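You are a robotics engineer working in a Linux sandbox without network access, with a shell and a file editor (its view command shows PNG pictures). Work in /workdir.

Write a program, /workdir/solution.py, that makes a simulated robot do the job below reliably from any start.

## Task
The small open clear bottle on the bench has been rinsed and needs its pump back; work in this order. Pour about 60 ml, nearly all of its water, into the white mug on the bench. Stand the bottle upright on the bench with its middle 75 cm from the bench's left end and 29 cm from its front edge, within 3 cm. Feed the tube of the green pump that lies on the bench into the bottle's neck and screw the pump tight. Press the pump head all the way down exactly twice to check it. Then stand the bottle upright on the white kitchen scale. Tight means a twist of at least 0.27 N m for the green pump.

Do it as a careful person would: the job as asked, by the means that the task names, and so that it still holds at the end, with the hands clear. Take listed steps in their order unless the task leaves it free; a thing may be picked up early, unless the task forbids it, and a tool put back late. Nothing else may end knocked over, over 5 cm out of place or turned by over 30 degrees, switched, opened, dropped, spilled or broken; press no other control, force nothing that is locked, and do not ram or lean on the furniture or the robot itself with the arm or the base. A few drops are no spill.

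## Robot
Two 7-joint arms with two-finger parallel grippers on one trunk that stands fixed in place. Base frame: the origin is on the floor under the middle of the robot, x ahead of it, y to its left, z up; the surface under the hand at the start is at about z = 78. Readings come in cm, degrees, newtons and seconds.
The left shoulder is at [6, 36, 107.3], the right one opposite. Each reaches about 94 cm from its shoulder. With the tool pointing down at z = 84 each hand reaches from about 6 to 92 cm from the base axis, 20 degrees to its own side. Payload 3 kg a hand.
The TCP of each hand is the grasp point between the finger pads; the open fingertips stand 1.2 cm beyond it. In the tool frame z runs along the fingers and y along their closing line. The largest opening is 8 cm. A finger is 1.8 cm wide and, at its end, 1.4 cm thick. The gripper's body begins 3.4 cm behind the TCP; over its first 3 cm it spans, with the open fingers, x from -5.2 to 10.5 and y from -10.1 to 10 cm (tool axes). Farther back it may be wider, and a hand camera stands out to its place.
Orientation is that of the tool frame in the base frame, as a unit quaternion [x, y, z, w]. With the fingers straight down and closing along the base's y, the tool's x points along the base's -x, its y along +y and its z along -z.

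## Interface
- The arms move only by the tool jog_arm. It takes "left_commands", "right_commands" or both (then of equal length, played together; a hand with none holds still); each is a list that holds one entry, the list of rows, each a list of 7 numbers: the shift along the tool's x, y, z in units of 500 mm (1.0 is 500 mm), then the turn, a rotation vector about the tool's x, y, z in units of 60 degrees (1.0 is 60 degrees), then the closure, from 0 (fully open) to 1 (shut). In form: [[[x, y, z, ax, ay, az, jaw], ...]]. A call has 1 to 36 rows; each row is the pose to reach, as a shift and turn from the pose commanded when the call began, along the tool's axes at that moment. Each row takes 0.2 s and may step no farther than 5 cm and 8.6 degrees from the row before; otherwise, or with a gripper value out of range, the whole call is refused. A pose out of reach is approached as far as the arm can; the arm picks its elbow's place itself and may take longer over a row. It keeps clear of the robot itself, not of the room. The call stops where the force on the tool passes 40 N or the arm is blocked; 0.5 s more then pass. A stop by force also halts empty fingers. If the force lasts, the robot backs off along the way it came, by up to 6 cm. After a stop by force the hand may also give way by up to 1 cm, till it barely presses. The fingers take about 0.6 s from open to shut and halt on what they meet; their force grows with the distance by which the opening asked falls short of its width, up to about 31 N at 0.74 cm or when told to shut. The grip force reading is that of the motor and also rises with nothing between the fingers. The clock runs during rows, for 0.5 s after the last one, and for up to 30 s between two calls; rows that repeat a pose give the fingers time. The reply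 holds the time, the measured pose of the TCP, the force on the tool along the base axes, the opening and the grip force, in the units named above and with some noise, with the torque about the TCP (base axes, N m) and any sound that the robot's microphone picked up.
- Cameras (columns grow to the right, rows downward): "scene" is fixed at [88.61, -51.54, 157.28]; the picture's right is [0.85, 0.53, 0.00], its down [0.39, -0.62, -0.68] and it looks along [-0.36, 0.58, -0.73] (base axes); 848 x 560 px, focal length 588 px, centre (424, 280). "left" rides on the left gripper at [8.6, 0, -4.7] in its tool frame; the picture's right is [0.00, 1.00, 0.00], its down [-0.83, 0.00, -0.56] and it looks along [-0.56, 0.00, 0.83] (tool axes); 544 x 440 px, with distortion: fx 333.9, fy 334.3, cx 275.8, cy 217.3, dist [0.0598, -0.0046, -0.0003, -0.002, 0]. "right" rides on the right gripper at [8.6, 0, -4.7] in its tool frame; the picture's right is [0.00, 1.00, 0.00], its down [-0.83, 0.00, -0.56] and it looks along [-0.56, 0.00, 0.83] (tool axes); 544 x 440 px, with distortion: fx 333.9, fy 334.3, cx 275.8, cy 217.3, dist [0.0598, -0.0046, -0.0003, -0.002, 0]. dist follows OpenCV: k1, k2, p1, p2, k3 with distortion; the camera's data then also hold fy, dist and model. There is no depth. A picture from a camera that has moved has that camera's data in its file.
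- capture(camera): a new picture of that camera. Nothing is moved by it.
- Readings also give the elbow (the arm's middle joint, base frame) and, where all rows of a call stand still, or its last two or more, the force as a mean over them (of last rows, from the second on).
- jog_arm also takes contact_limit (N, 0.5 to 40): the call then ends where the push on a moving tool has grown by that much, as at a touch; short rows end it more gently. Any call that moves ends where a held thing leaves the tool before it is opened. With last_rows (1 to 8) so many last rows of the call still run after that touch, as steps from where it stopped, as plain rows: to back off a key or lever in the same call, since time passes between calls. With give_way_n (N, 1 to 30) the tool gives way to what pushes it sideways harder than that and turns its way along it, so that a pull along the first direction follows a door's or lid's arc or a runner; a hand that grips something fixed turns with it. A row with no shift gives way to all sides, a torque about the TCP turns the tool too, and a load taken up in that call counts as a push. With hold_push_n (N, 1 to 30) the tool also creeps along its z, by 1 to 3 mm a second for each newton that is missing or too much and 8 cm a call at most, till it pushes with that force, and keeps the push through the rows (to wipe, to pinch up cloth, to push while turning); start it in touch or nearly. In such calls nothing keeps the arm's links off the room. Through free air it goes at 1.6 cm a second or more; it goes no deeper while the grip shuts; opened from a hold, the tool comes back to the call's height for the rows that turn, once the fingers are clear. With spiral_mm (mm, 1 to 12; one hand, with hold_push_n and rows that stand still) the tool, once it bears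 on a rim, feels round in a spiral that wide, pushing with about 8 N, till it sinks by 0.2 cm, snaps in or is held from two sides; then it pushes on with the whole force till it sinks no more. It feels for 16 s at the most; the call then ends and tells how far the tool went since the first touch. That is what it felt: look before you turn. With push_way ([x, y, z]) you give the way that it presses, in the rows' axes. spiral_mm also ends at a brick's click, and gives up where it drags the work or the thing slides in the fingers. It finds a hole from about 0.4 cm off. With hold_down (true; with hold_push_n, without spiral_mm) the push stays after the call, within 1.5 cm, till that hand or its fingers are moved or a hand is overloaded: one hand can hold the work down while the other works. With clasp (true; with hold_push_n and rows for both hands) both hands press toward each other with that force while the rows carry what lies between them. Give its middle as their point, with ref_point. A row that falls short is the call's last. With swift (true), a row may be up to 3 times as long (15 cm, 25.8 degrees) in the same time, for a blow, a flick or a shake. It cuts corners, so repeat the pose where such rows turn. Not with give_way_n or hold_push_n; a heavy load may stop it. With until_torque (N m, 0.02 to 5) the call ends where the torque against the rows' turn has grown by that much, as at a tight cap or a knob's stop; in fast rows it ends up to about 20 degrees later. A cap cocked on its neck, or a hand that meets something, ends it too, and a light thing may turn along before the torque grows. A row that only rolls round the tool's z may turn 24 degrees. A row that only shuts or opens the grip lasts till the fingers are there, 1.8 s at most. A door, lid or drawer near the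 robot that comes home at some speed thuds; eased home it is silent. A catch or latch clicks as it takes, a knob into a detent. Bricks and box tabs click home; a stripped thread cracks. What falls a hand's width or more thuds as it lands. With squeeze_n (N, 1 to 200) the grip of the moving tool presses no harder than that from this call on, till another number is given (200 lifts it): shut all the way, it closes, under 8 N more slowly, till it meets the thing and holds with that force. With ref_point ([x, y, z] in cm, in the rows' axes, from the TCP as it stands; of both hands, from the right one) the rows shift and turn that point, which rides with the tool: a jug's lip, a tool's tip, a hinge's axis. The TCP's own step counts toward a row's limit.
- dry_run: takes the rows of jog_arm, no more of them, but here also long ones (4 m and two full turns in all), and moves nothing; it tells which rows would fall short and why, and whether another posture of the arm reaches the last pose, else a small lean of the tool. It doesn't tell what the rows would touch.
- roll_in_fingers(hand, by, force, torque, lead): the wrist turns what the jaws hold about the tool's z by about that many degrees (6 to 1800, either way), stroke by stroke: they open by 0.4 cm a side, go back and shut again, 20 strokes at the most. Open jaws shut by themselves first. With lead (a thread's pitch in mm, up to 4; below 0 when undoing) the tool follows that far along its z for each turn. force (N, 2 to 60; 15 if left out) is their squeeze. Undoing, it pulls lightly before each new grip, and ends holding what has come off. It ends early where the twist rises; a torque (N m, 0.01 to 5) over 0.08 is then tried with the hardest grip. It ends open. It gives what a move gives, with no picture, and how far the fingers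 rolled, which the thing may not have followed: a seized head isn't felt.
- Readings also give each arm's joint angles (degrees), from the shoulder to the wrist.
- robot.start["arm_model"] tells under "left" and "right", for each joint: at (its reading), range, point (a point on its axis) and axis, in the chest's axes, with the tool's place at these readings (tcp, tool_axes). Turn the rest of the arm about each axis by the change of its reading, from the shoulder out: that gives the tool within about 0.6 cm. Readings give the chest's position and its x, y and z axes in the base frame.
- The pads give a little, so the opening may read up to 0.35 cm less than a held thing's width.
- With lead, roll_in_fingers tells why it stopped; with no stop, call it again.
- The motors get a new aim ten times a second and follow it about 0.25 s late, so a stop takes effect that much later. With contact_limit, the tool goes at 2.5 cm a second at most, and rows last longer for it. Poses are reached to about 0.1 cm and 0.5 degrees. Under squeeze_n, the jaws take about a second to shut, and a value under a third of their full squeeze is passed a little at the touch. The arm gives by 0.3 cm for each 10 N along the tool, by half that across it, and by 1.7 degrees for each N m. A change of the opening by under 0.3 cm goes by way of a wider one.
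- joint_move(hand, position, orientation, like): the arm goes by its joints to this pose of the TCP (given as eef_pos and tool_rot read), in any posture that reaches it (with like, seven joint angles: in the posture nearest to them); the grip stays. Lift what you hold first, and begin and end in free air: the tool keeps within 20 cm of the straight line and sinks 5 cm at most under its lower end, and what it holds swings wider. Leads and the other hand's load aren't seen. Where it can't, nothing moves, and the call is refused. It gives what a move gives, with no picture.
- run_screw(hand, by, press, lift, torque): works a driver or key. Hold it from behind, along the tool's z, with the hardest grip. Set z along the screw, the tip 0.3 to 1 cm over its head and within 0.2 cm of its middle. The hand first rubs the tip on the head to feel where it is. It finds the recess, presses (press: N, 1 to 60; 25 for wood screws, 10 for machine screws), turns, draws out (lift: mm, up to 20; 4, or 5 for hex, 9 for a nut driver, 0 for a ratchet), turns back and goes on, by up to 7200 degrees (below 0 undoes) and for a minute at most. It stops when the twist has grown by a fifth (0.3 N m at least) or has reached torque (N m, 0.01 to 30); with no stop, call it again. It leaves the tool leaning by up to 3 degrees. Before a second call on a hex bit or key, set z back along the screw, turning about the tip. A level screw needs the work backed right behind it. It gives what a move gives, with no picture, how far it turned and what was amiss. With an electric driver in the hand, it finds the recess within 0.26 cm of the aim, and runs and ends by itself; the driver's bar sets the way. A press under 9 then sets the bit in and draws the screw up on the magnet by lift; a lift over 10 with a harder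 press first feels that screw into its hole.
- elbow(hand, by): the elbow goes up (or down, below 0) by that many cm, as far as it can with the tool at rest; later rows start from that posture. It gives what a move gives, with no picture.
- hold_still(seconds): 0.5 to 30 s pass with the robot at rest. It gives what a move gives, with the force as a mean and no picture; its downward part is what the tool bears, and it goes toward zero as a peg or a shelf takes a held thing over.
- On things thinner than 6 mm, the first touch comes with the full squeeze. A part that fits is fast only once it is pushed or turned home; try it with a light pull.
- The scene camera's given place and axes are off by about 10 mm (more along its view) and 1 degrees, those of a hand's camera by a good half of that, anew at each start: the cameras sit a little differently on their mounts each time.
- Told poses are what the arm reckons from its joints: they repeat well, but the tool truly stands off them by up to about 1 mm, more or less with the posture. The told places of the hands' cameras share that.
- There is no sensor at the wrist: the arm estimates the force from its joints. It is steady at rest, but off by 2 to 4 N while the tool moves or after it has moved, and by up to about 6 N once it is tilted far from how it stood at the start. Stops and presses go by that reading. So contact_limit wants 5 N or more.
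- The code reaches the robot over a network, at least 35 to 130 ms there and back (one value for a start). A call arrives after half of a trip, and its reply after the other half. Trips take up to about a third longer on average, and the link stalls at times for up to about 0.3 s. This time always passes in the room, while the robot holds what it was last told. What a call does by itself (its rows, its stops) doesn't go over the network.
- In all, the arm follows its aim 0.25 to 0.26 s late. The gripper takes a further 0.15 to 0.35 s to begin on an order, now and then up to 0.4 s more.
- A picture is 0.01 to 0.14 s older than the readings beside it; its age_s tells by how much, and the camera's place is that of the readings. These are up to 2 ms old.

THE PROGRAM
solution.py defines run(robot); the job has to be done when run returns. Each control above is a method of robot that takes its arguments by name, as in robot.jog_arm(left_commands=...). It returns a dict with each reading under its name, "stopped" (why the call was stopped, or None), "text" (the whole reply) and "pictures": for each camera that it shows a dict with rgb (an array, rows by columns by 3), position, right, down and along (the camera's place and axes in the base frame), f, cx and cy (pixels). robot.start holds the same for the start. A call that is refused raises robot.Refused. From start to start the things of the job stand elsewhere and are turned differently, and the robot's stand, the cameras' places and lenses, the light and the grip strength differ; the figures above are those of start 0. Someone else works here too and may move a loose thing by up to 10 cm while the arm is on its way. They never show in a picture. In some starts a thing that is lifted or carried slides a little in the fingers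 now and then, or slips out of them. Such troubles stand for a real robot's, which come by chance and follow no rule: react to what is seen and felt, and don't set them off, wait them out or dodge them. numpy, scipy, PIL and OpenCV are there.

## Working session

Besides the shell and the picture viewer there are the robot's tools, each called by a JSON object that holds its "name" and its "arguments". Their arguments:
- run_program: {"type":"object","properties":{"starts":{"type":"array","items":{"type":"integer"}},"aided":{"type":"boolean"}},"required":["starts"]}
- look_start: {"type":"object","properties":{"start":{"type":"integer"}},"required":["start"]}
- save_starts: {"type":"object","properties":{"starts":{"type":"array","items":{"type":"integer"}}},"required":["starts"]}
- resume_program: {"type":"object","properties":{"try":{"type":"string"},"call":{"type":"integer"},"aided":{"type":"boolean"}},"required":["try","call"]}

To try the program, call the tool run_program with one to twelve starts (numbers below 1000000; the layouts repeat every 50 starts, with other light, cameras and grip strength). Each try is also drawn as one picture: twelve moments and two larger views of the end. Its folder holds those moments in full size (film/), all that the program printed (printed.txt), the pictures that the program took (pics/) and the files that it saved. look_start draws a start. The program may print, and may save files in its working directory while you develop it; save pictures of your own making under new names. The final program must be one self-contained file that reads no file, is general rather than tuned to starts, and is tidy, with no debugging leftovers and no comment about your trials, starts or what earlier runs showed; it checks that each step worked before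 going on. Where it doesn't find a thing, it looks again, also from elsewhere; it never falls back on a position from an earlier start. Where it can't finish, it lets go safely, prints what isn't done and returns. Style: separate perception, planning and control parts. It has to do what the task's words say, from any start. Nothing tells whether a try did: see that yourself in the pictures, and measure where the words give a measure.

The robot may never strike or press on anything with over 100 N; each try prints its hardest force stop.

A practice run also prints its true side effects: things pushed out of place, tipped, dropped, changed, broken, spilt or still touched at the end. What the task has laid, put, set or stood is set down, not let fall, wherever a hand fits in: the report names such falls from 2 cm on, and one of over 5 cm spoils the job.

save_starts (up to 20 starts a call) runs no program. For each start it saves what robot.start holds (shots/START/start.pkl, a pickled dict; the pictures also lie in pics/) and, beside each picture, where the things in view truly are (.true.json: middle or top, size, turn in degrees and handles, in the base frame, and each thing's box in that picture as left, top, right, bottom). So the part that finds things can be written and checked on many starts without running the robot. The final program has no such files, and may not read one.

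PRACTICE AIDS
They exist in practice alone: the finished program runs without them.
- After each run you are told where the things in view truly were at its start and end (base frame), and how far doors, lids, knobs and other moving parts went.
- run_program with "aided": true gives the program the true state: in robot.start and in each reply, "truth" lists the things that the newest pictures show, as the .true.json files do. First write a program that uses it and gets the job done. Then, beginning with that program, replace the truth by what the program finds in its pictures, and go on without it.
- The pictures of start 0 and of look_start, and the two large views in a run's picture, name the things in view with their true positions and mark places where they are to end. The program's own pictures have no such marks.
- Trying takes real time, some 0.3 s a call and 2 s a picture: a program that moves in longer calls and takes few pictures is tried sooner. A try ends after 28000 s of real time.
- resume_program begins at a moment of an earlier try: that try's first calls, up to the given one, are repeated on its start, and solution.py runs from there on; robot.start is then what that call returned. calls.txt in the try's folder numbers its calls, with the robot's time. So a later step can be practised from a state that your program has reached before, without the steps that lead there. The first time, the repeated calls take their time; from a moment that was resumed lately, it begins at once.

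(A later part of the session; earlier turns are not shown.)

{"name": "run_program", "arguments": {"starts": [170,321,327,350,351,352,353,354,355,356,357,358]}}

```text
start 170: the program ran to its end; ended at 434 s after 304 calls; force stops 0; side effects: none; picture: runs/035_start170/film.png
truly, at the start (base frame, cm): clear bottle middle [56.9, 13.2, 84.4], turned -57.0 degrees; mug middle [74.3, -24.0, 82.7], turned -68.0 degrees; bench top [88.0, 0.0, 78.0], turned -90.0 degrees; green pump head middle [56.0, -9.5, 79.2], slid to -0.0 (shut 0.0, open 1.1); kitchen scale pan top [79.8, 28.0, 79.8], turned -90.0 degrees; green pump middle [64.5, -10.0, 79.4], turned -90.0 degrees; kitchen scale tare button middle [69.4, 22.5, 79.9], slid to -0.0 (shut 0.0, open 0.2)
truly, at the end (base frame, cm): clear bottle middle [79.8, 27.6, 86.2], turned -60.0 degrees; mug middle [74.3, -24.0, 82.7], turned -68.0 degrees; bench top [88.0, 0.0, 78.0], turned -90.0 degrees; green pump head middle [79.5, 27.1, 95.4], slid to -0.0 (shut 0.0, open 1.1); kitchen scale pan top [79.8, 28.0, 79.8], turned -90.0 degrees
truly, parts that move: green pump head slides from 0 (shut) to 11 (open) mm: -0 at the start, -0 to 11 on the way, -0 at the end; kitchen scale tare button slides from 0 (shut) to 2 (open) mm: -0 at the start, -0 to -0 on the way, -0 at the end; kettle switch turns from 0 (shut) to 14 (open) degrees: 0 at the start, 0 to 0 on the way, 0 at the end; kettle lid turns from 0 (shut) to 82 (open) degrees: -0 at the start, -0 to -0 on the way, -0 at the end
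Could not pour the water into the mug: the bottle has slid down in the fingers
Done.
t 434.4 calls 304 looks 62

start 321: the program ran to its end; ended at 382 s after 266 calls; force stops 0; side effects: none; picture: runs/035_start321/film.png
truly, at the start (base frame, cm): clear bottle middle [62.5, 11.5, 84.4], turned 6.0 degrees; mug middle [71.1, -26.4, 82.7], turned -103.0 degrees; bench top [88.0, -5.0, 78.0], turned -90.0 degrees; green pump head middle [56.0, -14.5, 79.2], slid to -0.0 (shut 0.0, open 1.1); kitchen scale pan top [79.8, 23.0, 79.8], turned -90.0 degrees; kitchen scale tare button middle [69.4, 17.5, 79.9], slid to -0.0 (shut 0.0, open 0.2); green pump middle [64.5, -15.0, 79.4], turned -90.0 degrees; kitchen scale middle [78.0, 23.0, 78.9], turned -90.0 degrees
truly, at the end (base frame, cm): clear bottle middle [80.0, 22.8, 86.2], turned -61.0 degrees; mug middle [71.1, -26.4, 82.7], turned -103.0 degrees; bench top [88.0, -5.0, 78.0], turned -90.0 degrees; green pump head middle [79.5, 22.7, 95.4], slid to -0.0 (shut 0.0, open 1.1); kitchen scale pan top [79.8, 23.0, 79.8], turned -90.0 degrees
truly, parts that move: green pump head slides from 0 (shut) to 11 (open) mm: -0 at the start, -0 to 11 on the way, -0 at the end; kitchen scale tare button slides from 0 (shut) to 2 (open) mm: -0 at the start, -0 to -0 on the way, -0 at the end; kettle switch turns from 0 (shut) to 14 (open) degrees: 0 at the start, 0 to 0 on the way, 0 at the end; kettle lid turns from 0 (shut) to 82 (open) degrees: -0 at the start, -0 to -0 on the way, -0 at the end
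Done.
t 381.7 calls 266 looks 54

start 327: the program ran to its end; ended at 375 s after 246 calls; force stops 0; side effects: none; picture: runs/035_start327/film.png
truly, at the start (base frame, cm): clear bottle middle [50.3, 8.8, 84.4], turned -43.0 degrees; mug middle [84.6, -7.0, 82.7], turned 123.0 degrees; bench top [78.0, -5.0, 78.0], turned -90.0 degrees; green pump head middle [46.0, -14.5, 79.2], slid to -0.0 (shut 0.0, open 1.1); kitchen scale pan top [69.8, 23.0, 79.8], turned -90.0 degrees; kitchen scale tare button middle [59.4, 17.5, 79.9], slid to -0.0 (shut 0.0, open 0.2); kitchen scale middle [68.0, 23.0, 78.9], turned -90.0 degrees; green pump middle [54.5, -15.0, 79.4], turned -90.0 degrees
truly, at the end (base frame, cm): clear bottle middle [69.6, 22.9, 86.2], turned -61.0 degrees; mug middle [84.6, -7.0, 82.7], turned 123.0 degrees; bench top [78.0, -5.0, 78.0], turned -90.0 degrees; green pump head middle [69.3, 22.5, 95.4], slid to -0.0 (shut 0.0, open 1.1); kitchen scale pan top [69.8, 23.0, 79.8], turned -90.0 degrees
truly, parts that move: green pump head slides from 0 (shut) to 11 (open) mm: -0 at the start, -0 to 11 on the way, -0 at the end; kitchen scale tare button slides from 0 (shut) to 2 (open) mm: -0 at the start, -0 to -0 on the way, -0 at the end; kettle lid turns from 0 (shut) to 82 (open) degrees: -0 at the start, -0 to -0 on the way, -0 at the end
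Done.
t 375.1 calls 246 looks 52

start 350: the program ran to its end; ended at 367 s after 261 calls; force stops 0; side effects: none; picture: runs/035_start350/film.png
truly, at the start (base frame, cm): clear bottle middle [55.2, 7.1, 84.4], turned -89.0 degrees; mug middle [87.0, -10.4, 82.7], turned -81.0 degrees; bench top [83.0, -10.0, 78.0], turned -90.0 degrees; green pump head middle [51.0, -19.5, 79.2], slid to -0.0 (shut 0.0, open 1.1); kitchen scale pan top [74.8, 18.0, 79.8], turned -90.0 degrees; green pump middle [59.5, -20.0, 79.4], turned -90.0 degrees; kitchen scale tare button middle [64.4, 12.5, 79.9], slid to -0.0 (shut 0.0, open 0.2); small funnel middle [83.0, -29.0, 81.6], turned -90.0 degrees
truly, at the end (base frame, cm): clear bottle middle [74.7, 18.0, 86.2], turned -99.0 degrees; mug middle [87.0, -10.4, 82.7], turned -81.0 degrees; bench top [83.0, -10.0, 78.0], turned -90.0 degrees; green pump head middle [74.4, 17.6, 95.4], slid to -0.0 (shut 0.0, open 1.1); kitchen scale pan top [74.8, 18.0, 79.8], turned -90.0 degrees
truly, parts that move: green pump head slides from 0 (shut) to 11 (open) mm: -0 at the start, -0 to 11 on the way, -0 at the end; kitchen scale tare button slides from 0 (shut) to 2 (open) mm: -0 at the start, -0 to -0 on the way, -0 at the end
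Done.
t 367.0 calls 261 looks 52

start 351: the program ran to its end; ended at 415 s after 289 calls; force stops 0; side effects: none; picture: runs/035_start351/film.png
truly, at the start (base frame, cm): clear bottle middle [54.7, 16.9, 84.4], turned -17.0 degrees; mug middle [79.6, 3.0, 82.7], turned -3.0 degrees; bench top [83.0, 0.0, 78.0], turned -90.0 degrees; green pump head middle [51.0, -9.5, 79.2], slid to -0.0 (shut 0.0, open 1.1); kitchen scale pan top [74.8, 28.0, 79.8], turned -90.0 degrees; green pump middle [59.5, -10.0, 79.4], turned -90.0 degrees; small funnel middle [83.0, -19.0, 81.6], turned -90.0 degrees; kitchen scale tare button middle [64.4, 22.5, 79.9], slid to -0.0 (shut 0.0, open 0.2); lid middle [102.0, -24.0, 99.0], turned -85.0 degrees
truly, at the end (base frame, cm): clear bottle middle [74.8, 27.9, 86.2], turned -76.0 degrees; mug middle [79.6, 3.0, 82.7], turned -3.0 degrees; bench top [83.0, 0.0, 78.0], turned -90.0 degrees; green pump head middle [74.3, 27.8, 95.4], slid to -0.0 (shut 0.0, open 1.1); kitchen scale pan top [74.8, 28.0, 79.8], turned -90.0 degrees
truly, parts that move: green pump head slides from 0 (shut) to 11 (open) mm: -0 at the start, -0 to 11 on the way, -0 at the end; kitchen scale tare button slides from 0 (shut) to 2 (open) mm: -0 at the start, -0 to -0 on the way, -0 at the end
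Done.
t 415.2 calls 289 looks 56

start 352: the program ran to its end; ended at 378 s after 252 calls; force stops 0; side effects: none; picture: runs/035_start352/film.png
truly, at the start (base frame, cm): clear bottle middle [59.2, 3.5, 84.4], turned -172.0 degrees; mug middle [91.6, -15.8, 82.7], turned -54.0 degrees; bench top [88.0, -10.0, 78.0], turned -90.0 degrees; green pump head middle [56.0, -19.5, 79.2], slid to -0.0 (shut 0.0, open 1.1); kitchen scale pan top [79.8, 18.0, 79.8], turned -90.0 degrees; kitchen scale tare button middle [69.4, 12.5, 79.9], slid to -0.0 (shut 0.0, open 0.2); kitchen scale middle [78.0, 18.0, 78.9], turned -90.0 degrees; green pump middle [64.5, -20.0, 79.4], turned -90.0 degrees
truly, at the end (base frame, cm): clear bottle middle [80.1, 17.7, 86.2], turned 163.0 degrees; mug middle [91.6, -15.8, 82.7], turned -54.0 degrees; bench top [88.0, -10.0, 78.0], turned -90.0 degrees; green pump head middle [79.7, 17.4, 95.4], slid to -0.0 (shut 0.0, open 1.1); kitchen scale pan top [79.8, 18.0, 79.8], turned -90.0 degrees
truly, parts that move: green pump head slides from 0 (shut) to 11 (open) mm: -0 at the start, -0 to 11 on the way, -0 at the end; kitchen scale tare button slides from 0 (shut) to 2 (open) mm: -0 at the start, -0 to -0 on the way, -0 at the end
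Done.
t 377.9 calls 252 looks 53

start 353: the program ran to its end; ended at 364 s after 258 calls; force stops 0; side effects: none; picture: runs/035_start353/film.png
truly, at the start (base frame, cm): clear bottle middle [62.1, 11.9, 84.4], turned 76.0 degrees; mug middle [89.9, -3.0, 82.7], turned -106.0 degrees; bench top [93.0, -5.0, 78.0], turned -90.0 degrees; green pump head middle [61.0, -14.5, 79.2], slid to -0.0 (shut 0.0, open 1.1); kitchen scale pan top [84.8, 23.0, 79.8], turned -90.0 degrees; green pump middle [69.5, -15.0, 79.4], turned -90.0 degrees; kitchen scale tare button middle [74.4, 17.5, 79.9], slid to -0.0 (shut 0.0, open 0.2); kitchen scale middle [83.0, 23.0, 78.9], turned -90.0 degrees
truly, at the end (base frame, cm): clear bottle middle [84.6, 22.4, 86.2], turned 75.0 degrees; mug middle [89.9, -3.0, 82.7], turned -106.0 degrees; bench top [93.0, -5.0, 78.0], turned -90.0 degrees; green pump head middle [84.3, 22.0, 95.4], slid to -0.0 (shut 0.0, open 1.1); kitchen scale pan top [84.8, 23.0, 79.8], turned -90.0 degrees
truly, parts that move: green pump head slides from 0 (shut) to 11 (open) mm: -0 at the start, -0 to 11 on the way, -0 at the end; kitchen scale tare button slides from 0 (shut) to 2 (open) mm: -0 at the start, -0 to -0 on the way, -0 at the end
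Done.
t 363.6 calls 258 looks 53

start 354: the program ran to its end; ended at 350 s after 249 calls; force stops 0; side effects: none; picture: runs/035_start354/film.png
truly, at the start (base frame, cm): clear bottle middle [56.8, 6.9, 84.4], turned 141.0 degrees; mug middle [88.2, 0.8, 82.7], turned -19.0 degrees; bench top [88.0, -10.0, 78.0], turned -90.0 degrees; green pump head middle [56.0, -19.5, 79.2], slid to -0.0 (shut 0.0, open 1.1); kitchen scale pan top [79.8, 18.0, 79.8], turned -90.0 degrees; green pump middle [64.5, -20.0, 79.4], turned -90.0 degrees; kitchen scale tare button middle [69.4, 12.5, 79.9], slid to -0.0 (shut 0.0, open 0.2); kitchen scale middle [78.0, 18.0, 78.9], turned -90.0 degrees
truly, at the end (base frame, cm): clear bottle middle [79.8, 18.5, 86.2], turned 120.0 degrees; mug middle [88.2, 0.8, 82.7], turned -19.0 degrees; bench top [88.0, -10.0, 78.0], turned -90.0 degrees; green pump head middle [79.4, 18.2, 95.4], slid to -0.0 (shut 0.0, open 1.1); kitchen scale pan top [79.8, 18.0, 79.8], turned -90.0 degrees
truly, parts that move: green pump head slides from 0 (shut) to 11 (open) mm: -0 at the start, -0 to 11 on the way, -0 at the end; kitchen scale tare button slides from 0 (shut) to 2 (open) mm: -0 at the start, -0 to -0 on the way, -0 at the end
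Done.
t 350.5 calls 249 looks 52

start 355: the program ran to its end; ended at 417 s after 292 calls; force stops 0; side effects: none; picture: runs/035_start355/film.png
truly, at the start (base frame, cm): clear bottle middle [60.8, 11.3, 84.4], turned 2.0 degrees; mug middle [82.7, 3.3, 82.7], turned -134.0 degrees; bench top [93.0, -5.0, 78.0], turned -90.0 degrees; green pump head middle [61.0, -14.5, 79.2], slid to -0.0 (shut 0.0, open 1.1); kitchen scale pan top [84.8, 23.0, 79.8], turned -90.0 degrees; kitchen scale tare button middle [74.4, 17.5, 79.9], slid to -0.0 (shut 0.0, open 0.2); green pump middle [69.5, -15.0, 79.4], turned -90.0 degrees
truly, at the end (base frame, cm): clear bottle middle [84.9, 21.4, 86.2], turned -39.0 degrees; mug middle [82.7, 3.3, 82.7], turned -134.0 degrees; bench top [93.0, -5.0, 78.0], turned -90.0 degrees; green pump head middle [84.4, 21.2, 95.4], slid to -0.0 (shut 0.0, open 1.1); kitchen scale pan top [84.8, 23.0, 79.8], turned -90.0 degrees
truly, parts that move: green pump head slides from 0 (shut) to 11 (open) mm: -0 at the start, -0 to 11 on the way, -0 at the end; kitchen scale tare button slides from 0 (shut) to 2 (open) mm: -0 at the start, -0 to -0 on the way, -0 at the end
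Done.
t 417.1 calls 292 looks 57

start 356: the program ran to its end; ended at 341 s after 239 calls; force stops 0; side effects: none; picture: runs/035_start356/film.png
truly, at the start (base frame, cm): clear bottle middle [52.4, 12.4, 84.4], turned -113.0 degrees; mug middle [79.9, -3.2, 82.7], turned 83.0 degrees; bench top [83.0, -5.0, 78.0], turned -90.0 degrees; green pump head middle [51.0, -14.5, 79.2], slid to -0.0 (shut 0.0, open 1.1); kitchen scale pan top [74.8, 23.0, 79.8], turned -90.0 degrees; kitchen scale tare button middle [64.4, 17.5, 79.9], slid to -0.0 (shut 0.0, open 0.2); kitchen scale middle [73.0, 23.0, 78.9], turned -90.0 degrees; green pump middle [59.5, -15.0, 79.4], turned -90.0 degrees
truly, at the end (base frame, cm): clear bottle middle [74.7, 22.6, 86.2], turned -127.0 degrees; mug middle [79.9, -3.2, 82.7], turned 83.0 degrees; bench top [83.0, -5.0, 78.0], turned -90.0 degrees; green pump head middle [74.5, 22.1, 95.4], slid to -0.0 (shut 0.0, open 1.1); kitchen scale pan top [74.8, 23.0, 79.8], turned -90.0 degrees
truly, parts that move: green pump head slides from 0 (shut) to 11 (open) mm: -0 at the start, -0 to 11 on the way, -0 at the end; kitchen scale tare button slides from 0 (shut) to 2 (open) mm: -0 at the start, -0 to -0 on the way, -0 at the end
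Done.
t 341.1 calls 239 looks 50

start 357: the program ran to its end; ended at 353 s after 258 calls; force stops 0; side effects: none; picture: runs/035_start357/film.png
truly, at the start (base frame, cm): clear bottle middle [64.3, 8.5, 84.4], turned -76.0 degrees; mug middle [91.6, -8.2, 82.7], turned -93.0 degrees; bench top [88.0, -5.0, 78.0], turned -90.0 degrees; green pump head middle [56.0, -14.5, 79.2], slid to -0.0 (shut 0.0, open 1.1); kitchen scale pan top [79.8, 23.0, 79.8], turned -90.0 degrees; green pump middle [64.5, -15.0, 79.4], turned -90.0 degrees; kitchen scale tare button middle [69.4, 17.5, 79.9], slid to -0.0 (shut 0.0, open 0.2)
truly, at the end (base frame, cm): clear bottle middle [79.7, 22.6, 86.2], turned -81.0 degrees; mug middle [91.6, -8.2, 82.7], turned -93.0 degrees; bench top [88.0, -5.0, 78.0], turned -90.0 degrees; green pump head middle [79.5, 22.1, 95.4], slid to -0.0 (shut 0.0, open 1.1)
truly, parts that move: green pump head slides from 0 (shut) to 11 (open) mm: -0 at the start, -0 to 11 on the way, -0 at the end; kitchen scale tare button slides from 0 (shut) to 2 (open) mm: -0 at the start, -0 to -0 on the way, -0 at the end
Done.
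t 352.7 calls 258 looks 55

start 358: the program ran to its end; ended at 371 s after 260 calls; force stops 0; side effects: none; picture: runs/035_start358/film.png
truly, at the start (base frame, cm): clear bottle middle [65.5, 6.1, 84.4], turned -68.0 degrees; mug middle [87.3, -13.9, 82.7], turned -141.0 degrees; bench top [93.0, -10.0, 78.0], turned -90.0 degrees; green pump head middle [61.0, -19.5, 79.2], slid to -0.0 (shut 0.0, open 1.1); kitchen scale pan top [84.8, 18.0, 79.8], turned -90.0 degrees; green pump middle [69.5, -20.0, 79.4], turned -90.0 degrees; kitchen scale tare button middle [74.4, 12.5, 79.9], slid to -0.0 (shut 0.0, open 0.2); kitchen scale middle [83.0, 18.0, 78.9], turned -90.0 degrees
truly, at the end (base frame, cm): clear bottle middle [84.5, 17.3, 86.2], turned -79.0 degrees; mug middle [87.3, -13.9, 82.7], turned -141.0 degrees; bench top [93.0, -10.0, 78.0], turned -90.0 degrees; green pump head middle [84.2, 16.9, 95.4], slid to -0.0 (shut 0.0, open 1.1); kitchen scale pan top [84.8, 18.0, 79.8], turned -90.0 degrees
truly, parts that move: green pump head slides from 0 (shut) to 11 (open) mm: -0 at the start, -0 to 11 on the way, -0 at the end; kitchen scale tare button slides from 0 (shut) to 2 (open) mm: -0 at the start, -0 to -0 on the way, -0 at the end
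Done.
t 370.7 calls 260 looks 54
```

```bash
cd /workdir && cat dev/rep.py && python dev/rep.py 035; cat dev/wrap.py
```

```text
import sys,glob,re
import numpy as np
for d in sorted(glob.glob(f'/workdir/runs/{sys.argv[1]}*')):
    L=open(d+'/log.txt').read().split('\n')
    def lines(p): return [l for l in L if re.search(p,l)]
    def num(l,p): 
        m=re.search(p,l); return m and [float(x) for x in m.group(1).replace(',',' ').split()]
    out=[d.split('/')[-1]]
    rel=lines('LOOK stand_on_bench/release_bottle')
    out.append('lower%d spiral%d'%(len(lines(r"lower_tube R.*contact_limit"))//3+0,len(lines('spiral_mm'))))
    st=lines(r'screw_tight/stroke R'); out.append('seg%d'%len(st))
    v=[]; sl=[]
    for l in L:
        if 'screw_tight/stroke R' in l: t=num(l,r"'Tz', ([^)]*)\)"); end=(t[1]-t[0])/2
        if 'rest screw_tight/slack_twist' in l:
            sl.append((num(l,r'TR \[([^]]*)\]')[2]-num(l,r'TL \[([^]]*)\]')[2])/2)
            if len(sl)==3: v.append(end-np.mean(sl)); sl=[]
    out.append('twist '+' '.join('%.2f'%x for x in v))
    sc=lines('LOOK (screw_tight|press_twice)/see_collar'); 
    if sc and any('B[' in l for l in sc):
        B=np.array([num(l,r'B\[([^]]*)\]') for l in sc if 'B[' in l]); t=[num(l,r'B\[[^]]*\] y\S+ t(\d+)')[0] for l in sc if 'B[' in l]; y=[num(l,r'B\[[^]]*\] y(\S+)')[0] for l in sc if 'B[' in l]
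        out.append('drift%.1f tilt%d yaw%+d'%(np.linalg.norm(B-B[0],axis=1).max(),max(t),y[-1]-y[0]))
    cz=[num(L[i+1],r'\[([^]]*)\]') for i,l in enumerate(L) if re.search('LOOK (screw_tight|press_twice)/see_collar',l)]
    if cz: out.append('z %.2f>%.2f'%(cz[0][2],cz[-1][2]))
    pr=lines(r'press_twice/press R'); out.append('press '+''.join('*' if 'heard' in l else '.' for l in pr)+(' maxF%.0f'%max(num(l,r'F \[([^]]*)\]')[2] for l in pr) if pr else ''))
    print(' '.join(out))
    for l in lines('TROUBLE'): print('    ',l[:150])
    snd=[re.search(r"^(\d+) \S+ (\S+).*(heard[^]]*)",l).groups() for l in lines('heard') if 'press' not in l]
    if snd: print('     ',snd)
035_start170 lower1 spiral1 seg26 twist -0.07 0.07 0.11 0.57 0.22 z 90.89>90.42 press .*....*... maxF21
     !!!!! TROUBLE Missed('the bottle has slid down in the fingers') 
035_start321 lower1 spiral1 seg27 twist 0.02 0.27 0.35 0.35 0.51 z 90.80>90.36 press .*...*... maxF27
035_start327 lower1 spiral1 seg24 twist 0.33 0.63 z 90.86>90.41 press .*....*... maxF24
035_start350 lower1 spiral0 seg25 twist 0.02 -0.02 0.12 0.51 0.84 z 90.92>90.46 press .*....*... maxF22
035_start351 lower1 spiral1 seg29 twist 0.05 0.32 0.29 0.31 0.33 0.32 0.37 z 90.91>90.44 press .*....*... maxF24
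035_start352 lower1 spiral1 seg26 twist 0.62 0.77 z 90.86>90.38 press .*....*... maxF22
035_start353 lower1 spiral1 seg29 twist 0.06 0.70 z 90.85>90.41 press .*.....*... maxF22
035_start354 lower1 spiral1 seg26 twist 0.46 0.54 z 90.89>90.38 press .*....*... maxF24
035_start355 lower1 spiral1 seg43 twist 0.26 0.47 z 90.90>90.48 press .*....*... maxF20
035_start356 lower1 spiral0 seg24 twist 0.56 0.30 z 90.83>90.38 press .*....*... maxF22
035_start357 lower1 spiral1 seg24 twist -0.08 0.41 0.45 z 90.84>90.39 press .*....*... maxF22
035_start358 lower1 spiral1 seg29 twist 0.55 0.42 z 90.87>90.39 press .*....*... maxF20


# ---------------- dev wrapper ----------------
import pickle as _pk, time as _time, sys as _sys, traceback as _tb
np.set_printoptions(precision=2, suppress=True, linewidth=250)
_LOG = []; _LOOKS = []; _T = {}; _ST = {'n': 0, 't': 0.0}
def _log(*a):
    _LOG.append(' '.join(str(x) for x in a))
def _flush():
    open('log.txt', 'w').write('\n'.join(_LOG) + '\n'); _pk.dump(_LOOKS, open('looks.pk', 'wb'))
def _note(r):
    t = r.get('truth')
    if isinstance(t, dict): t = t.get('things', [])
    for x in t or []: _T[x['name']] = x
    return [x['name'] for x in t or []]
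def _tr(names):
    out = []
    for n, s in (('clear bottle', 'B'), ('green pump', 'P'), ('mug', 'M'), ('kitchen scale', 'S'), ('green pump head', 'H')):
        if n in names:
            x = _T[n]; c = np.array(x['centre'])
            if n == 'mug': c = c - 1.9 * heading(x['yaw'])
            out.append(f"{s}{c} " + (f"now{x['now']}" if s == 'H' else f"y{x.get('yaw')} t{x.get('tilt')}"))
    return ' '.join(out)
def _where():
    f = _sys._getframe(2); names = []
    while f:
        if isinstance(f.f_locals.get('self'), Job) and not f.f_code.co_name.startswith('<'): names.append(f.f_code.co_name)
        f = f.f_back
    return '/'.join(names[::-1])
class _Proxy:
    def __init__(s, r): s._r = r; s.start = r.start; s.Refused = r.Refused; s._last = dict(r.start); _note(r.start)
    def __getattr__(s, name):
        def call(**k):
            _ST['n'] += 1; n = _ST['n']; w = _where()
            r = getattr(s._r, name)(**k); names = _note(r); _ST['t'] = r.get('t', _ST['t'])
            if name != 'dry_run': s._last.update({a: b for a, b in r.items() if a not in ('pictures', 'truth')})
            if name == 'jog_arm':
                h = 'left' if 'left_commands' in k else 'right'; R = Rotation.from_quat(r[h + '_tool_rot']).as_matrix()
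                o = {a: b for a, b in k.items() if not a.endswith('commands')}
                snd = [l for l in r['text'].split('\n') if l.startswith('heard')]
                _log(n, f"t{r['t']:.1f}", w, h[0].upper(), len(k[h + '_commands'][0]), o or '', np.array(r[h + '_eef_pos']), f"y{bearing(np.cross(Z, R[:, 1])):.0f} p{np.degrees(np.arctan2(-R[2, 2], R[2, 0])):.0f}",
                     'q', np.round(r[h + '_joint angles']).astype(int), 'F', r[h + '_contact_force'], 'op', r[h + '_opening'], r[h + '_finger_force'], ('Tz', r['left_ft_torque'][2], r['right_ft_torque'][2]) if 'screw' in w else '', snd or '', ('STOP ' + r['stopped'][:90]) if r['stopped'] else '')
            elif name == 'capture':
                h = k['camera']; p = {a: b for a, b in r['pictures'][h].items() if a != 'rgb'}
                _LOOKS.append(dict(n=n, where=w, hand=h, pic=p, read={a: b for a, b in s._last.items() if a not in ('pictures', 'text', 'arm_model', 'truth')}, truth=dict(_T), shown=names))
                _log(n, 'LOOK', w, h, _tr(names))
            elif name == 'dry_run': _log(n, 'dry', w, r['text'][:200].replace('\n', ' '))
            elif k.get('seconds') != 0.5 or 'twist' in w: _log(n, 'rest', w, 'TL', r['left_ft_torque'], 'TR', r['right_ft_torque'], 'FL', r['left_contact_force'], 'FR', r['right_contact_force'])
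            return r
        return call
def _spy(name):
    f = globals()[name]
    def g(*a, **k):
        t = _time.process_time(); r = f(*a, **k)
        _log('     ', name, *((np.hstack(r[0]) if r[0] is not None else None, '%.2f' % r[1]) if r else (None,)), '(%.1fs)' % (_time.process_time() - t))
        if _LOOKS: _LOOKS[-1].setdefault('found', []).append((name, a[2:] if name == 'find_tube' else a[1:] if name in ('find_mouth', 'find_collar', 'find_held_pump', 'fit_bottle', 'find_capped_bottle') else a[1:3], r))
        return r
    globals()[name] = g
for _n in 'find_mount find_bench_corner find_bottle find_mouth find_mug find_scale find_pump find_collar find_capped_bottle find_held_pump find_fallen_bottle find_fallen_capped_bottle'.split(): _spy(_n)
_view_of = Hand.view_of
def _view_of2(self, picture):
    v = _view_of(self, picture)
    if _LOOKS: _LOOKS[-1].update(mount=self.mount, wood=self.wood); _LOOKS[-1]['pic']['position'] = self.in_base(self.eye)
    return v
Hand.view_of = _view_of2
_let_go = Job.let_go
def _let_go2(self):
    e = _sys.exc_info()[1]
    if e is not None: _log('!!!!! TROUBLE', repr(e), '' if isinstance(e, Missed) else _tb.format_exc())
    _flush(); _let_go(self); _flush()
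Job.let_go = _let_go2
TRIES = 6
_run = run
def run(robot):
    try: _run(_Proxy(robot))
    finally:
        _flush(); print('t', _ST['t'], 'calls', _ST['n'], 'looks', len(_LOOKS))
```

View /workdir/runs/035_start355/film.png

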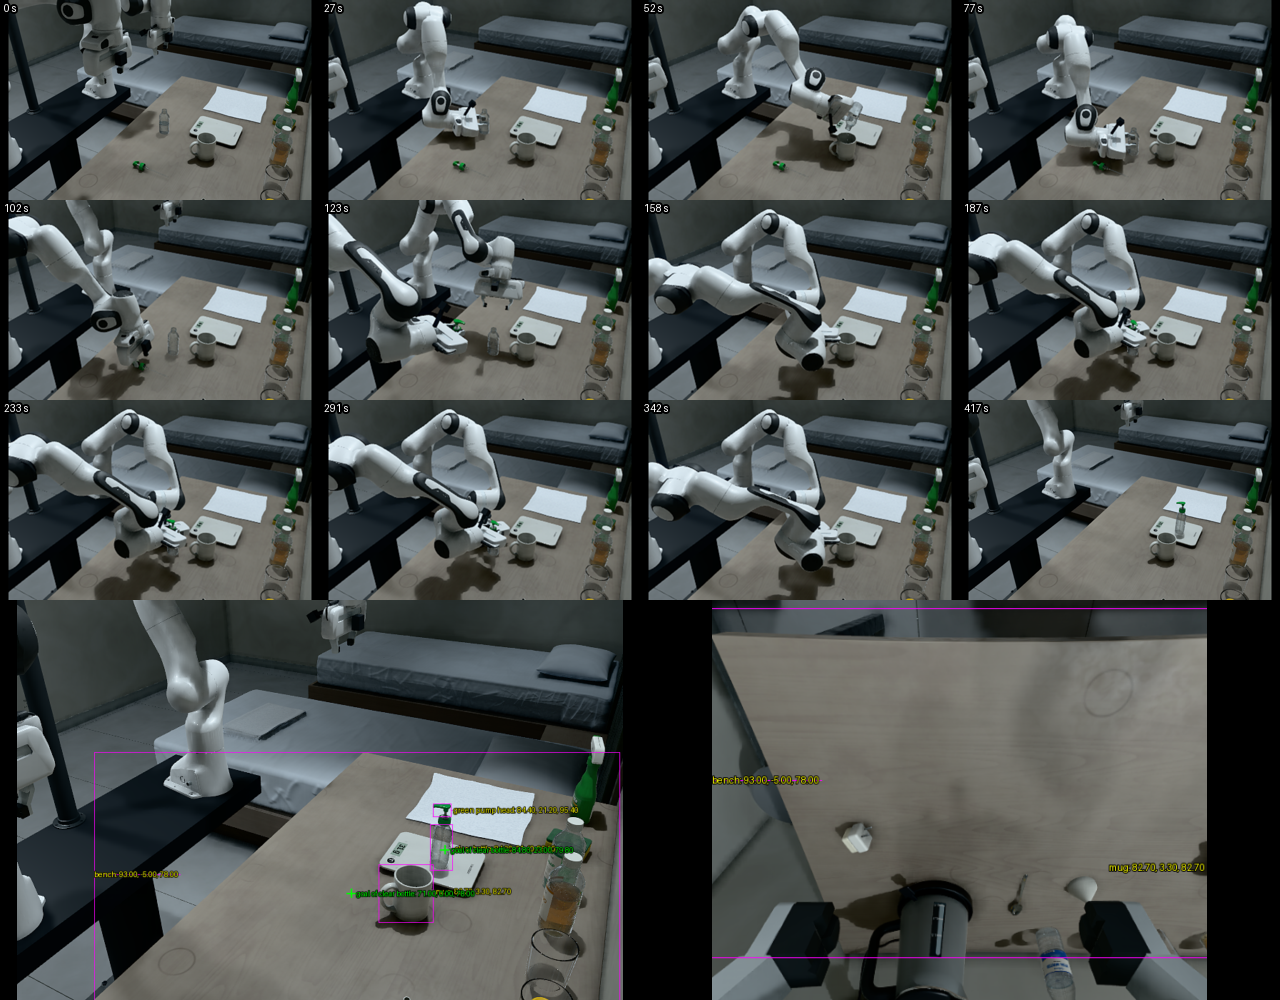

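```bash
cd /workdir && grep -nE "screw_tight" -A1 runs/035_start355/log.txt | grep -E "find_collar|stroke|slack|spiral|find_mouth" | sed -E 's/screw_tight\///; s/ q \[[^]]*\]//' | cut -c1-170
```

```text
138-      find_collar [70.81 -0.17 90.9 ] 0.77 (0.1s)
141:120 t171.2 stroke R 5  [70.69 -0.63 90.92] y102 p14 F [5.6, 2.6, -0.6] op 2.78 26.6 ('Tz', 0.0, 0.55)  
142:121 t172.8 stroke R 5  [70.63 -0.6  90.91] y89 p14 F [6.7, 4.2, -0.2] op 2.78 27.2 ('Tz', 0.02, 0.57)  
143:122 t174.5 stroke R 5  [70.55 -0.57 90.87] y76 p14 F [7.9, 2.5, -1.4] op 2.78 27.3 ('Tz', 0.04, 0.76)  
147-      find_collar [70.74 -0.14 90.86] 0.83 (0.1s)
149:128 t184.0 stroke R 5  [70.72 -0.7  90.87] y102 p14 F [4.7, 3.6, -0.8] op 2.78 27.4 ('Tz', 0.02, 0.53)  
150:129 t185.6 stroke R 5  [70.64 -0.72 90.87] y89 p14 F [5.2, 3.1, -1.3] op 2.78 27.1 ('Tz', -0.12, 0.65)  
151:130 t187.2 stroke R 5  [70.59 -0.68 90.85] y76 p14 F [7.0, 2.5, -1.1] op 2.78 27.4 ('Tz', -0.05, 0.62)  
155-      find_collar [70.76 -0.09 90.83] 0.82 (0.1s)
157:136 t195.9 stroke R 5  [70.67 -0.64 90.82] y102 p14 F [7.2, 3.3, -1.3] op 2.76 28.3 ('Tz', -0.01, 0.65)  
158:137 t197.5 stroke R 5  [70.66 -0.65 90.8 ] y89 p14 F [5.9, 2.4, -2.4] op 2.76 28.8 ('Tz', -0.07, 0.58)  
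159:138 t199.1 stroke R 5  [70.58 -0.61 90.76] y76 p14 F [7.4, 3.6, -0.6] op 2.76 29.0 ('Tz', -0.1, 0.6)  
163-      find_collar [70.75 -0.12 90.82] 0.81 (0.1s)
165:144 t206.9 stroke R 5  [70.69 -0.61 90.84] y102 p14 F [6.3, 4.4, -1.0] op 2.78 30.1 ('Tz', -0.06, 0.69)  
166:145 t208.6 stroke R 5  [70.63 -0.63 90.84] y89 p14 F [6.1, 4.6, -1.7] op 2.78 30.3 ('Tz', -0.06, 0.5)  
167:146 t210.2 stroke R 5  [70.55 -0.58 90.81] y76 p14 F [7.1, 3.8, 2.1] op 2.78 30.3 ('Tz', -0.06, 0.46)  
171-      find_collar [70.71 -0.15 90.77] 0.82 (0.1s)
173:152 t218.5 stroke R 5  [70.67 -0.68 90.83] y102 p14 F [5.8, 3.0, 0.8] op 2.76 29.5 ('Tz', 0.13, 0.6)  
174:153 t220.1 stroke R 5  [70.62 -0.64 90.81] y89 p14 F [5.4, 3.4, -1.2] op 2.76 30.2 ('Tz', 0.14, 0.47)  
175:154 t221.9 stroke R 5  [70.51 -0.6  90.79] y76 p14 F [6.3, 4.6, 1.0] op 2.76 30.4 ('Tz', 0.15, 0.57)  
179-      find_collar [70.72 -0.12 90.74] 0.83 (0.1s)
181:160 t229.7 stroke R 5  [70.64 -0.64 90.7 ] y102 p14 F [7.3, 3.1, -1.6] op 2.78 30.2 ('Tz', 0.27, 0.73)  
182:161 t231.4 stroke R 5  [70.58 -0.65 90.7 ] y89 p14 F [4.6, 3.9, -1.9] op 2.78 30.1 ('Tz', 0.31, 0.35)  
183:162 t233.0 stroke R 5  [70.54 -0.61 90.68] y76 p14 F [5.6, 2.3, -2.4] op 2.78 29.4 ('Tz', 0.23, 0.65)  
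187-      find_collar [70.72 -0.13 90.7 ] 0.83 (0.1s)
189:168 t240.4 stroke R 5  [70.64 -0.67 90.69] y102 p14 F [6.8, 3.4, -3.3] op 2.78 29.7 ('Tz', 0.11, 0.63)  
190:169 t242.1 stroke R 5  [70.55 -0.66 90.7 ] y89 p14 F [6.9, 3.7, -0.8] op 2.76 30.5 ('Tz', 0.27, 0.58)  
191:170 t243.8 stroke R 5  [70.52 -0.63 90.68] y76 p14 F [6.2, 2.9, -2.7] op 2.76 30.1 ('Tz', 0.2, 0.63)  
195-      find_collar [70.69 -0.09 90.67] 0.86 (0.2s)
197:176 t251.4 stroke R 5  [70.63 -0.63 90.69] y102 p14 F [5.9, 4.2, -0.2] op 2.78 30.2 ('Tz', 0.1, 0.58)  
198:177 t253.0 stroke R 5  [70.58 -0.6  90.67] y89 p14 F [6.3, 2.8, -0.3] op 2.78 29.9 ('Tz', 0.18, 0.72)  
199:178 t254.6 stroke R 5  [70.49 -0.6  90.65] y76 p14 F [7.5, 2.1, -0.4] op 2.78 30.0 ('Tz', 0.14, 0.63)  
203-      find_collar [70.69 -0.07 90.64] 0.86 (0.2s)
205:184 t263.4 stroke R 5  [70.63 -0.62 90.63] y102 p14 F [5.2, 3.1, -1.1] op 2.76 30.2 ('Tz', 0.1, 0.46)  
206:185 t265.0 stroke R 5  [70.58 -0.57 90.61] y89 p14 F [5.1, 2.7, -1.3] op 2.76 30.4 ('Tz', 0.03, 0.55)  
207:186 t266.6 stroke R 5  [70.51 -0.61 90.59] y76 p14 F [6.6, 2.5, -0.7] op 2.76 30.1 ('Tz', 0.05, 0.42)  
211-      find_collar [70.7  -0.08 90.62] 0.83 (0.1s)
213:192 t274.2 stroke R 5  [70.6  -0.6  90.62] y102 p14 F [6.8, 4.1, 0.1] op 2.78 30.4 ('Tz', -0.09, 0.7)  
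214:193 t275.8 stroke R 5  [70.55 -0.59 90.6 ] y89 p14 F [6.6, 3.6, -0.5] op 2.78 30.1 ('Tz', -0.08, 0.61)  
215:194 t277.4 stroke R 5  [70.51 -0.57 90.61] y76 p14 F [8.0, 3.5, 0.5] op 2.78 29.9 ('Tz', -0.04, 0.69)  
219-      find_collar [70.69 -0.11 90.57] 0.83 (0.2s)
221:200 t285.3 stroke R 5  [70.66 -0.61 90.59] y102 p14 F [3.9, 3.4, 0.7] op 2.76 30.4 ('Tz', 0.0, 0.44)  
222:201 t286.9 stroke R 5  [70.57 -0.61 90.58] y89 p13 F [6.6, 4.0, -0.6] op 2.76 30.4 ('Tz', -0.08, 0.75)  
223:202 t288.5 stroke R 5  [70.48 -0.55 90.56] y76 p14 F [6.8, 3.4, 0.9] op 2.76 30.1 ('Tz', -0.24, 0.44)  
227-      find_collar [70.65 -0.07 90.57] 0.83 (0.1s)
229:208 t297.0 stroke R 5  [70.59 -0.6  90.53] y102 p14 F [5.9, 2.5, -1.9] op 2.78 29.4 ('Tz', -0.04, 0.6)  
230:209 t298.6 stroke R 5  [70.51 -0.57 90.5 ] y89 p14 F [7.7, 3.4, -2.3] op 2.78 29.6 ('Tz', -0.05, 0.64)  
231:210 t300.2 stroke R 5  [70.47 -0.58 90.48] y76 p14 F [7.4, 2.3, -1.0] op 2.78 29.8 ('Tz', 0.04, 0.77)  
235-      find_collar [70.68 -0.08 90.49] 0.83 (0.1s)
237:216 t308.5 stroke R 5  [70.56 -0.58 90.52] y102 p14 F [6.1, 2.5, -1.7] op 2.76 29.6 ('Tz', -0.04, 0.66)  
238:217 t310.1 stroke R 5  [70.53 -0.57 90.5 ] y89 p14 F [5.7, 3.8, -2.1] op 2.76 29.8 ('Tz', -0.05, 0.59)  
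239:218 t311.7 stroke R 5  [70.47 -0.53 90.49] y76 p13 F [6.2, 4.5, -1.0] op 2.76 30.3 ('Tz', -0.07, 0.55)  
243-      find_collar [70.66 -0.06 90.49] 0.83 (0.1s)
245:224 t320.5 stroke R 5  [70.56 -0.6  90.5 ] y102 p14 F [5.3, 2.9, -0.8] op 2.78 29.9 ('Tz', 0.05, 0.53)  
246:225 t322.1 stroke R 5  [70.53 -0.57 90.47] y90 p14 F [6.5, 2.6, -1.9] op 2.78 30.4 ('Tz', -0.27, 0.8)  
248:227 rest slack_twist TL [-0.01, 0.46, 0.06] TR [0.15, 0.31, 0.63] FL [-3.9, 2.0, 1.8] FR [2.7, 2.6, -1.8]
249:228 rest slack_twist TL [-0.02, 0.44, 0.04] TR [0.13, 0.28, 0.58] FL [-3.9, 2.1, 1.6] FR [2.2, 2.6, -2.1]
250:229 rest slack_twist TL [-0.05, 0.45, 0.06] TR [0.09, 0.24, 0.58] FL [-4.1, 2.0, 1.6] FR [2.4, 3.1, -2.2]
253-      find_collar [70.63 -0.04 90.46] 0.82 (0.1s)
255:234 t332.9 stroke R 5  [70.61 -0.58 90.48] y102 p14 F [4.4, 2.0, 1.0] op 2.78 30.1 ('Tz', -0.16, 0.57)  
256:235 t335.1 stroke R 5  [70.56 -0.64 90.51] y90 p14 F [7.8, 3.2, -0.7] op 2.78 30.6 ('Tz', -0.56, 1.04)  
258:237 rest slack_twist TL [0.16, 0.33, -0.07] TR [0.16, 0.18, 0.61] FL [-3.7, 2.0, 1.8] FR [3.2, 2.3, -1.9]
259:238 rest slack_twist TL [0.15, 0.34, -0.04] TR [0.16, 0.17, 0.64] FL [-3.7, 1.8, 1.8] FR [2.7, 1.4, -1.7]
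260:239 rest slack_twist TL [0.15, 0.31, -0.04] TR [0.16, 0.2, 0.59] FL [-3.7, 1.9, 1.6] FR [2.5, 1.7, -1.7]
263-      find_collar [70.76 -0.12 90.48] 0.83 (0.1s)
```

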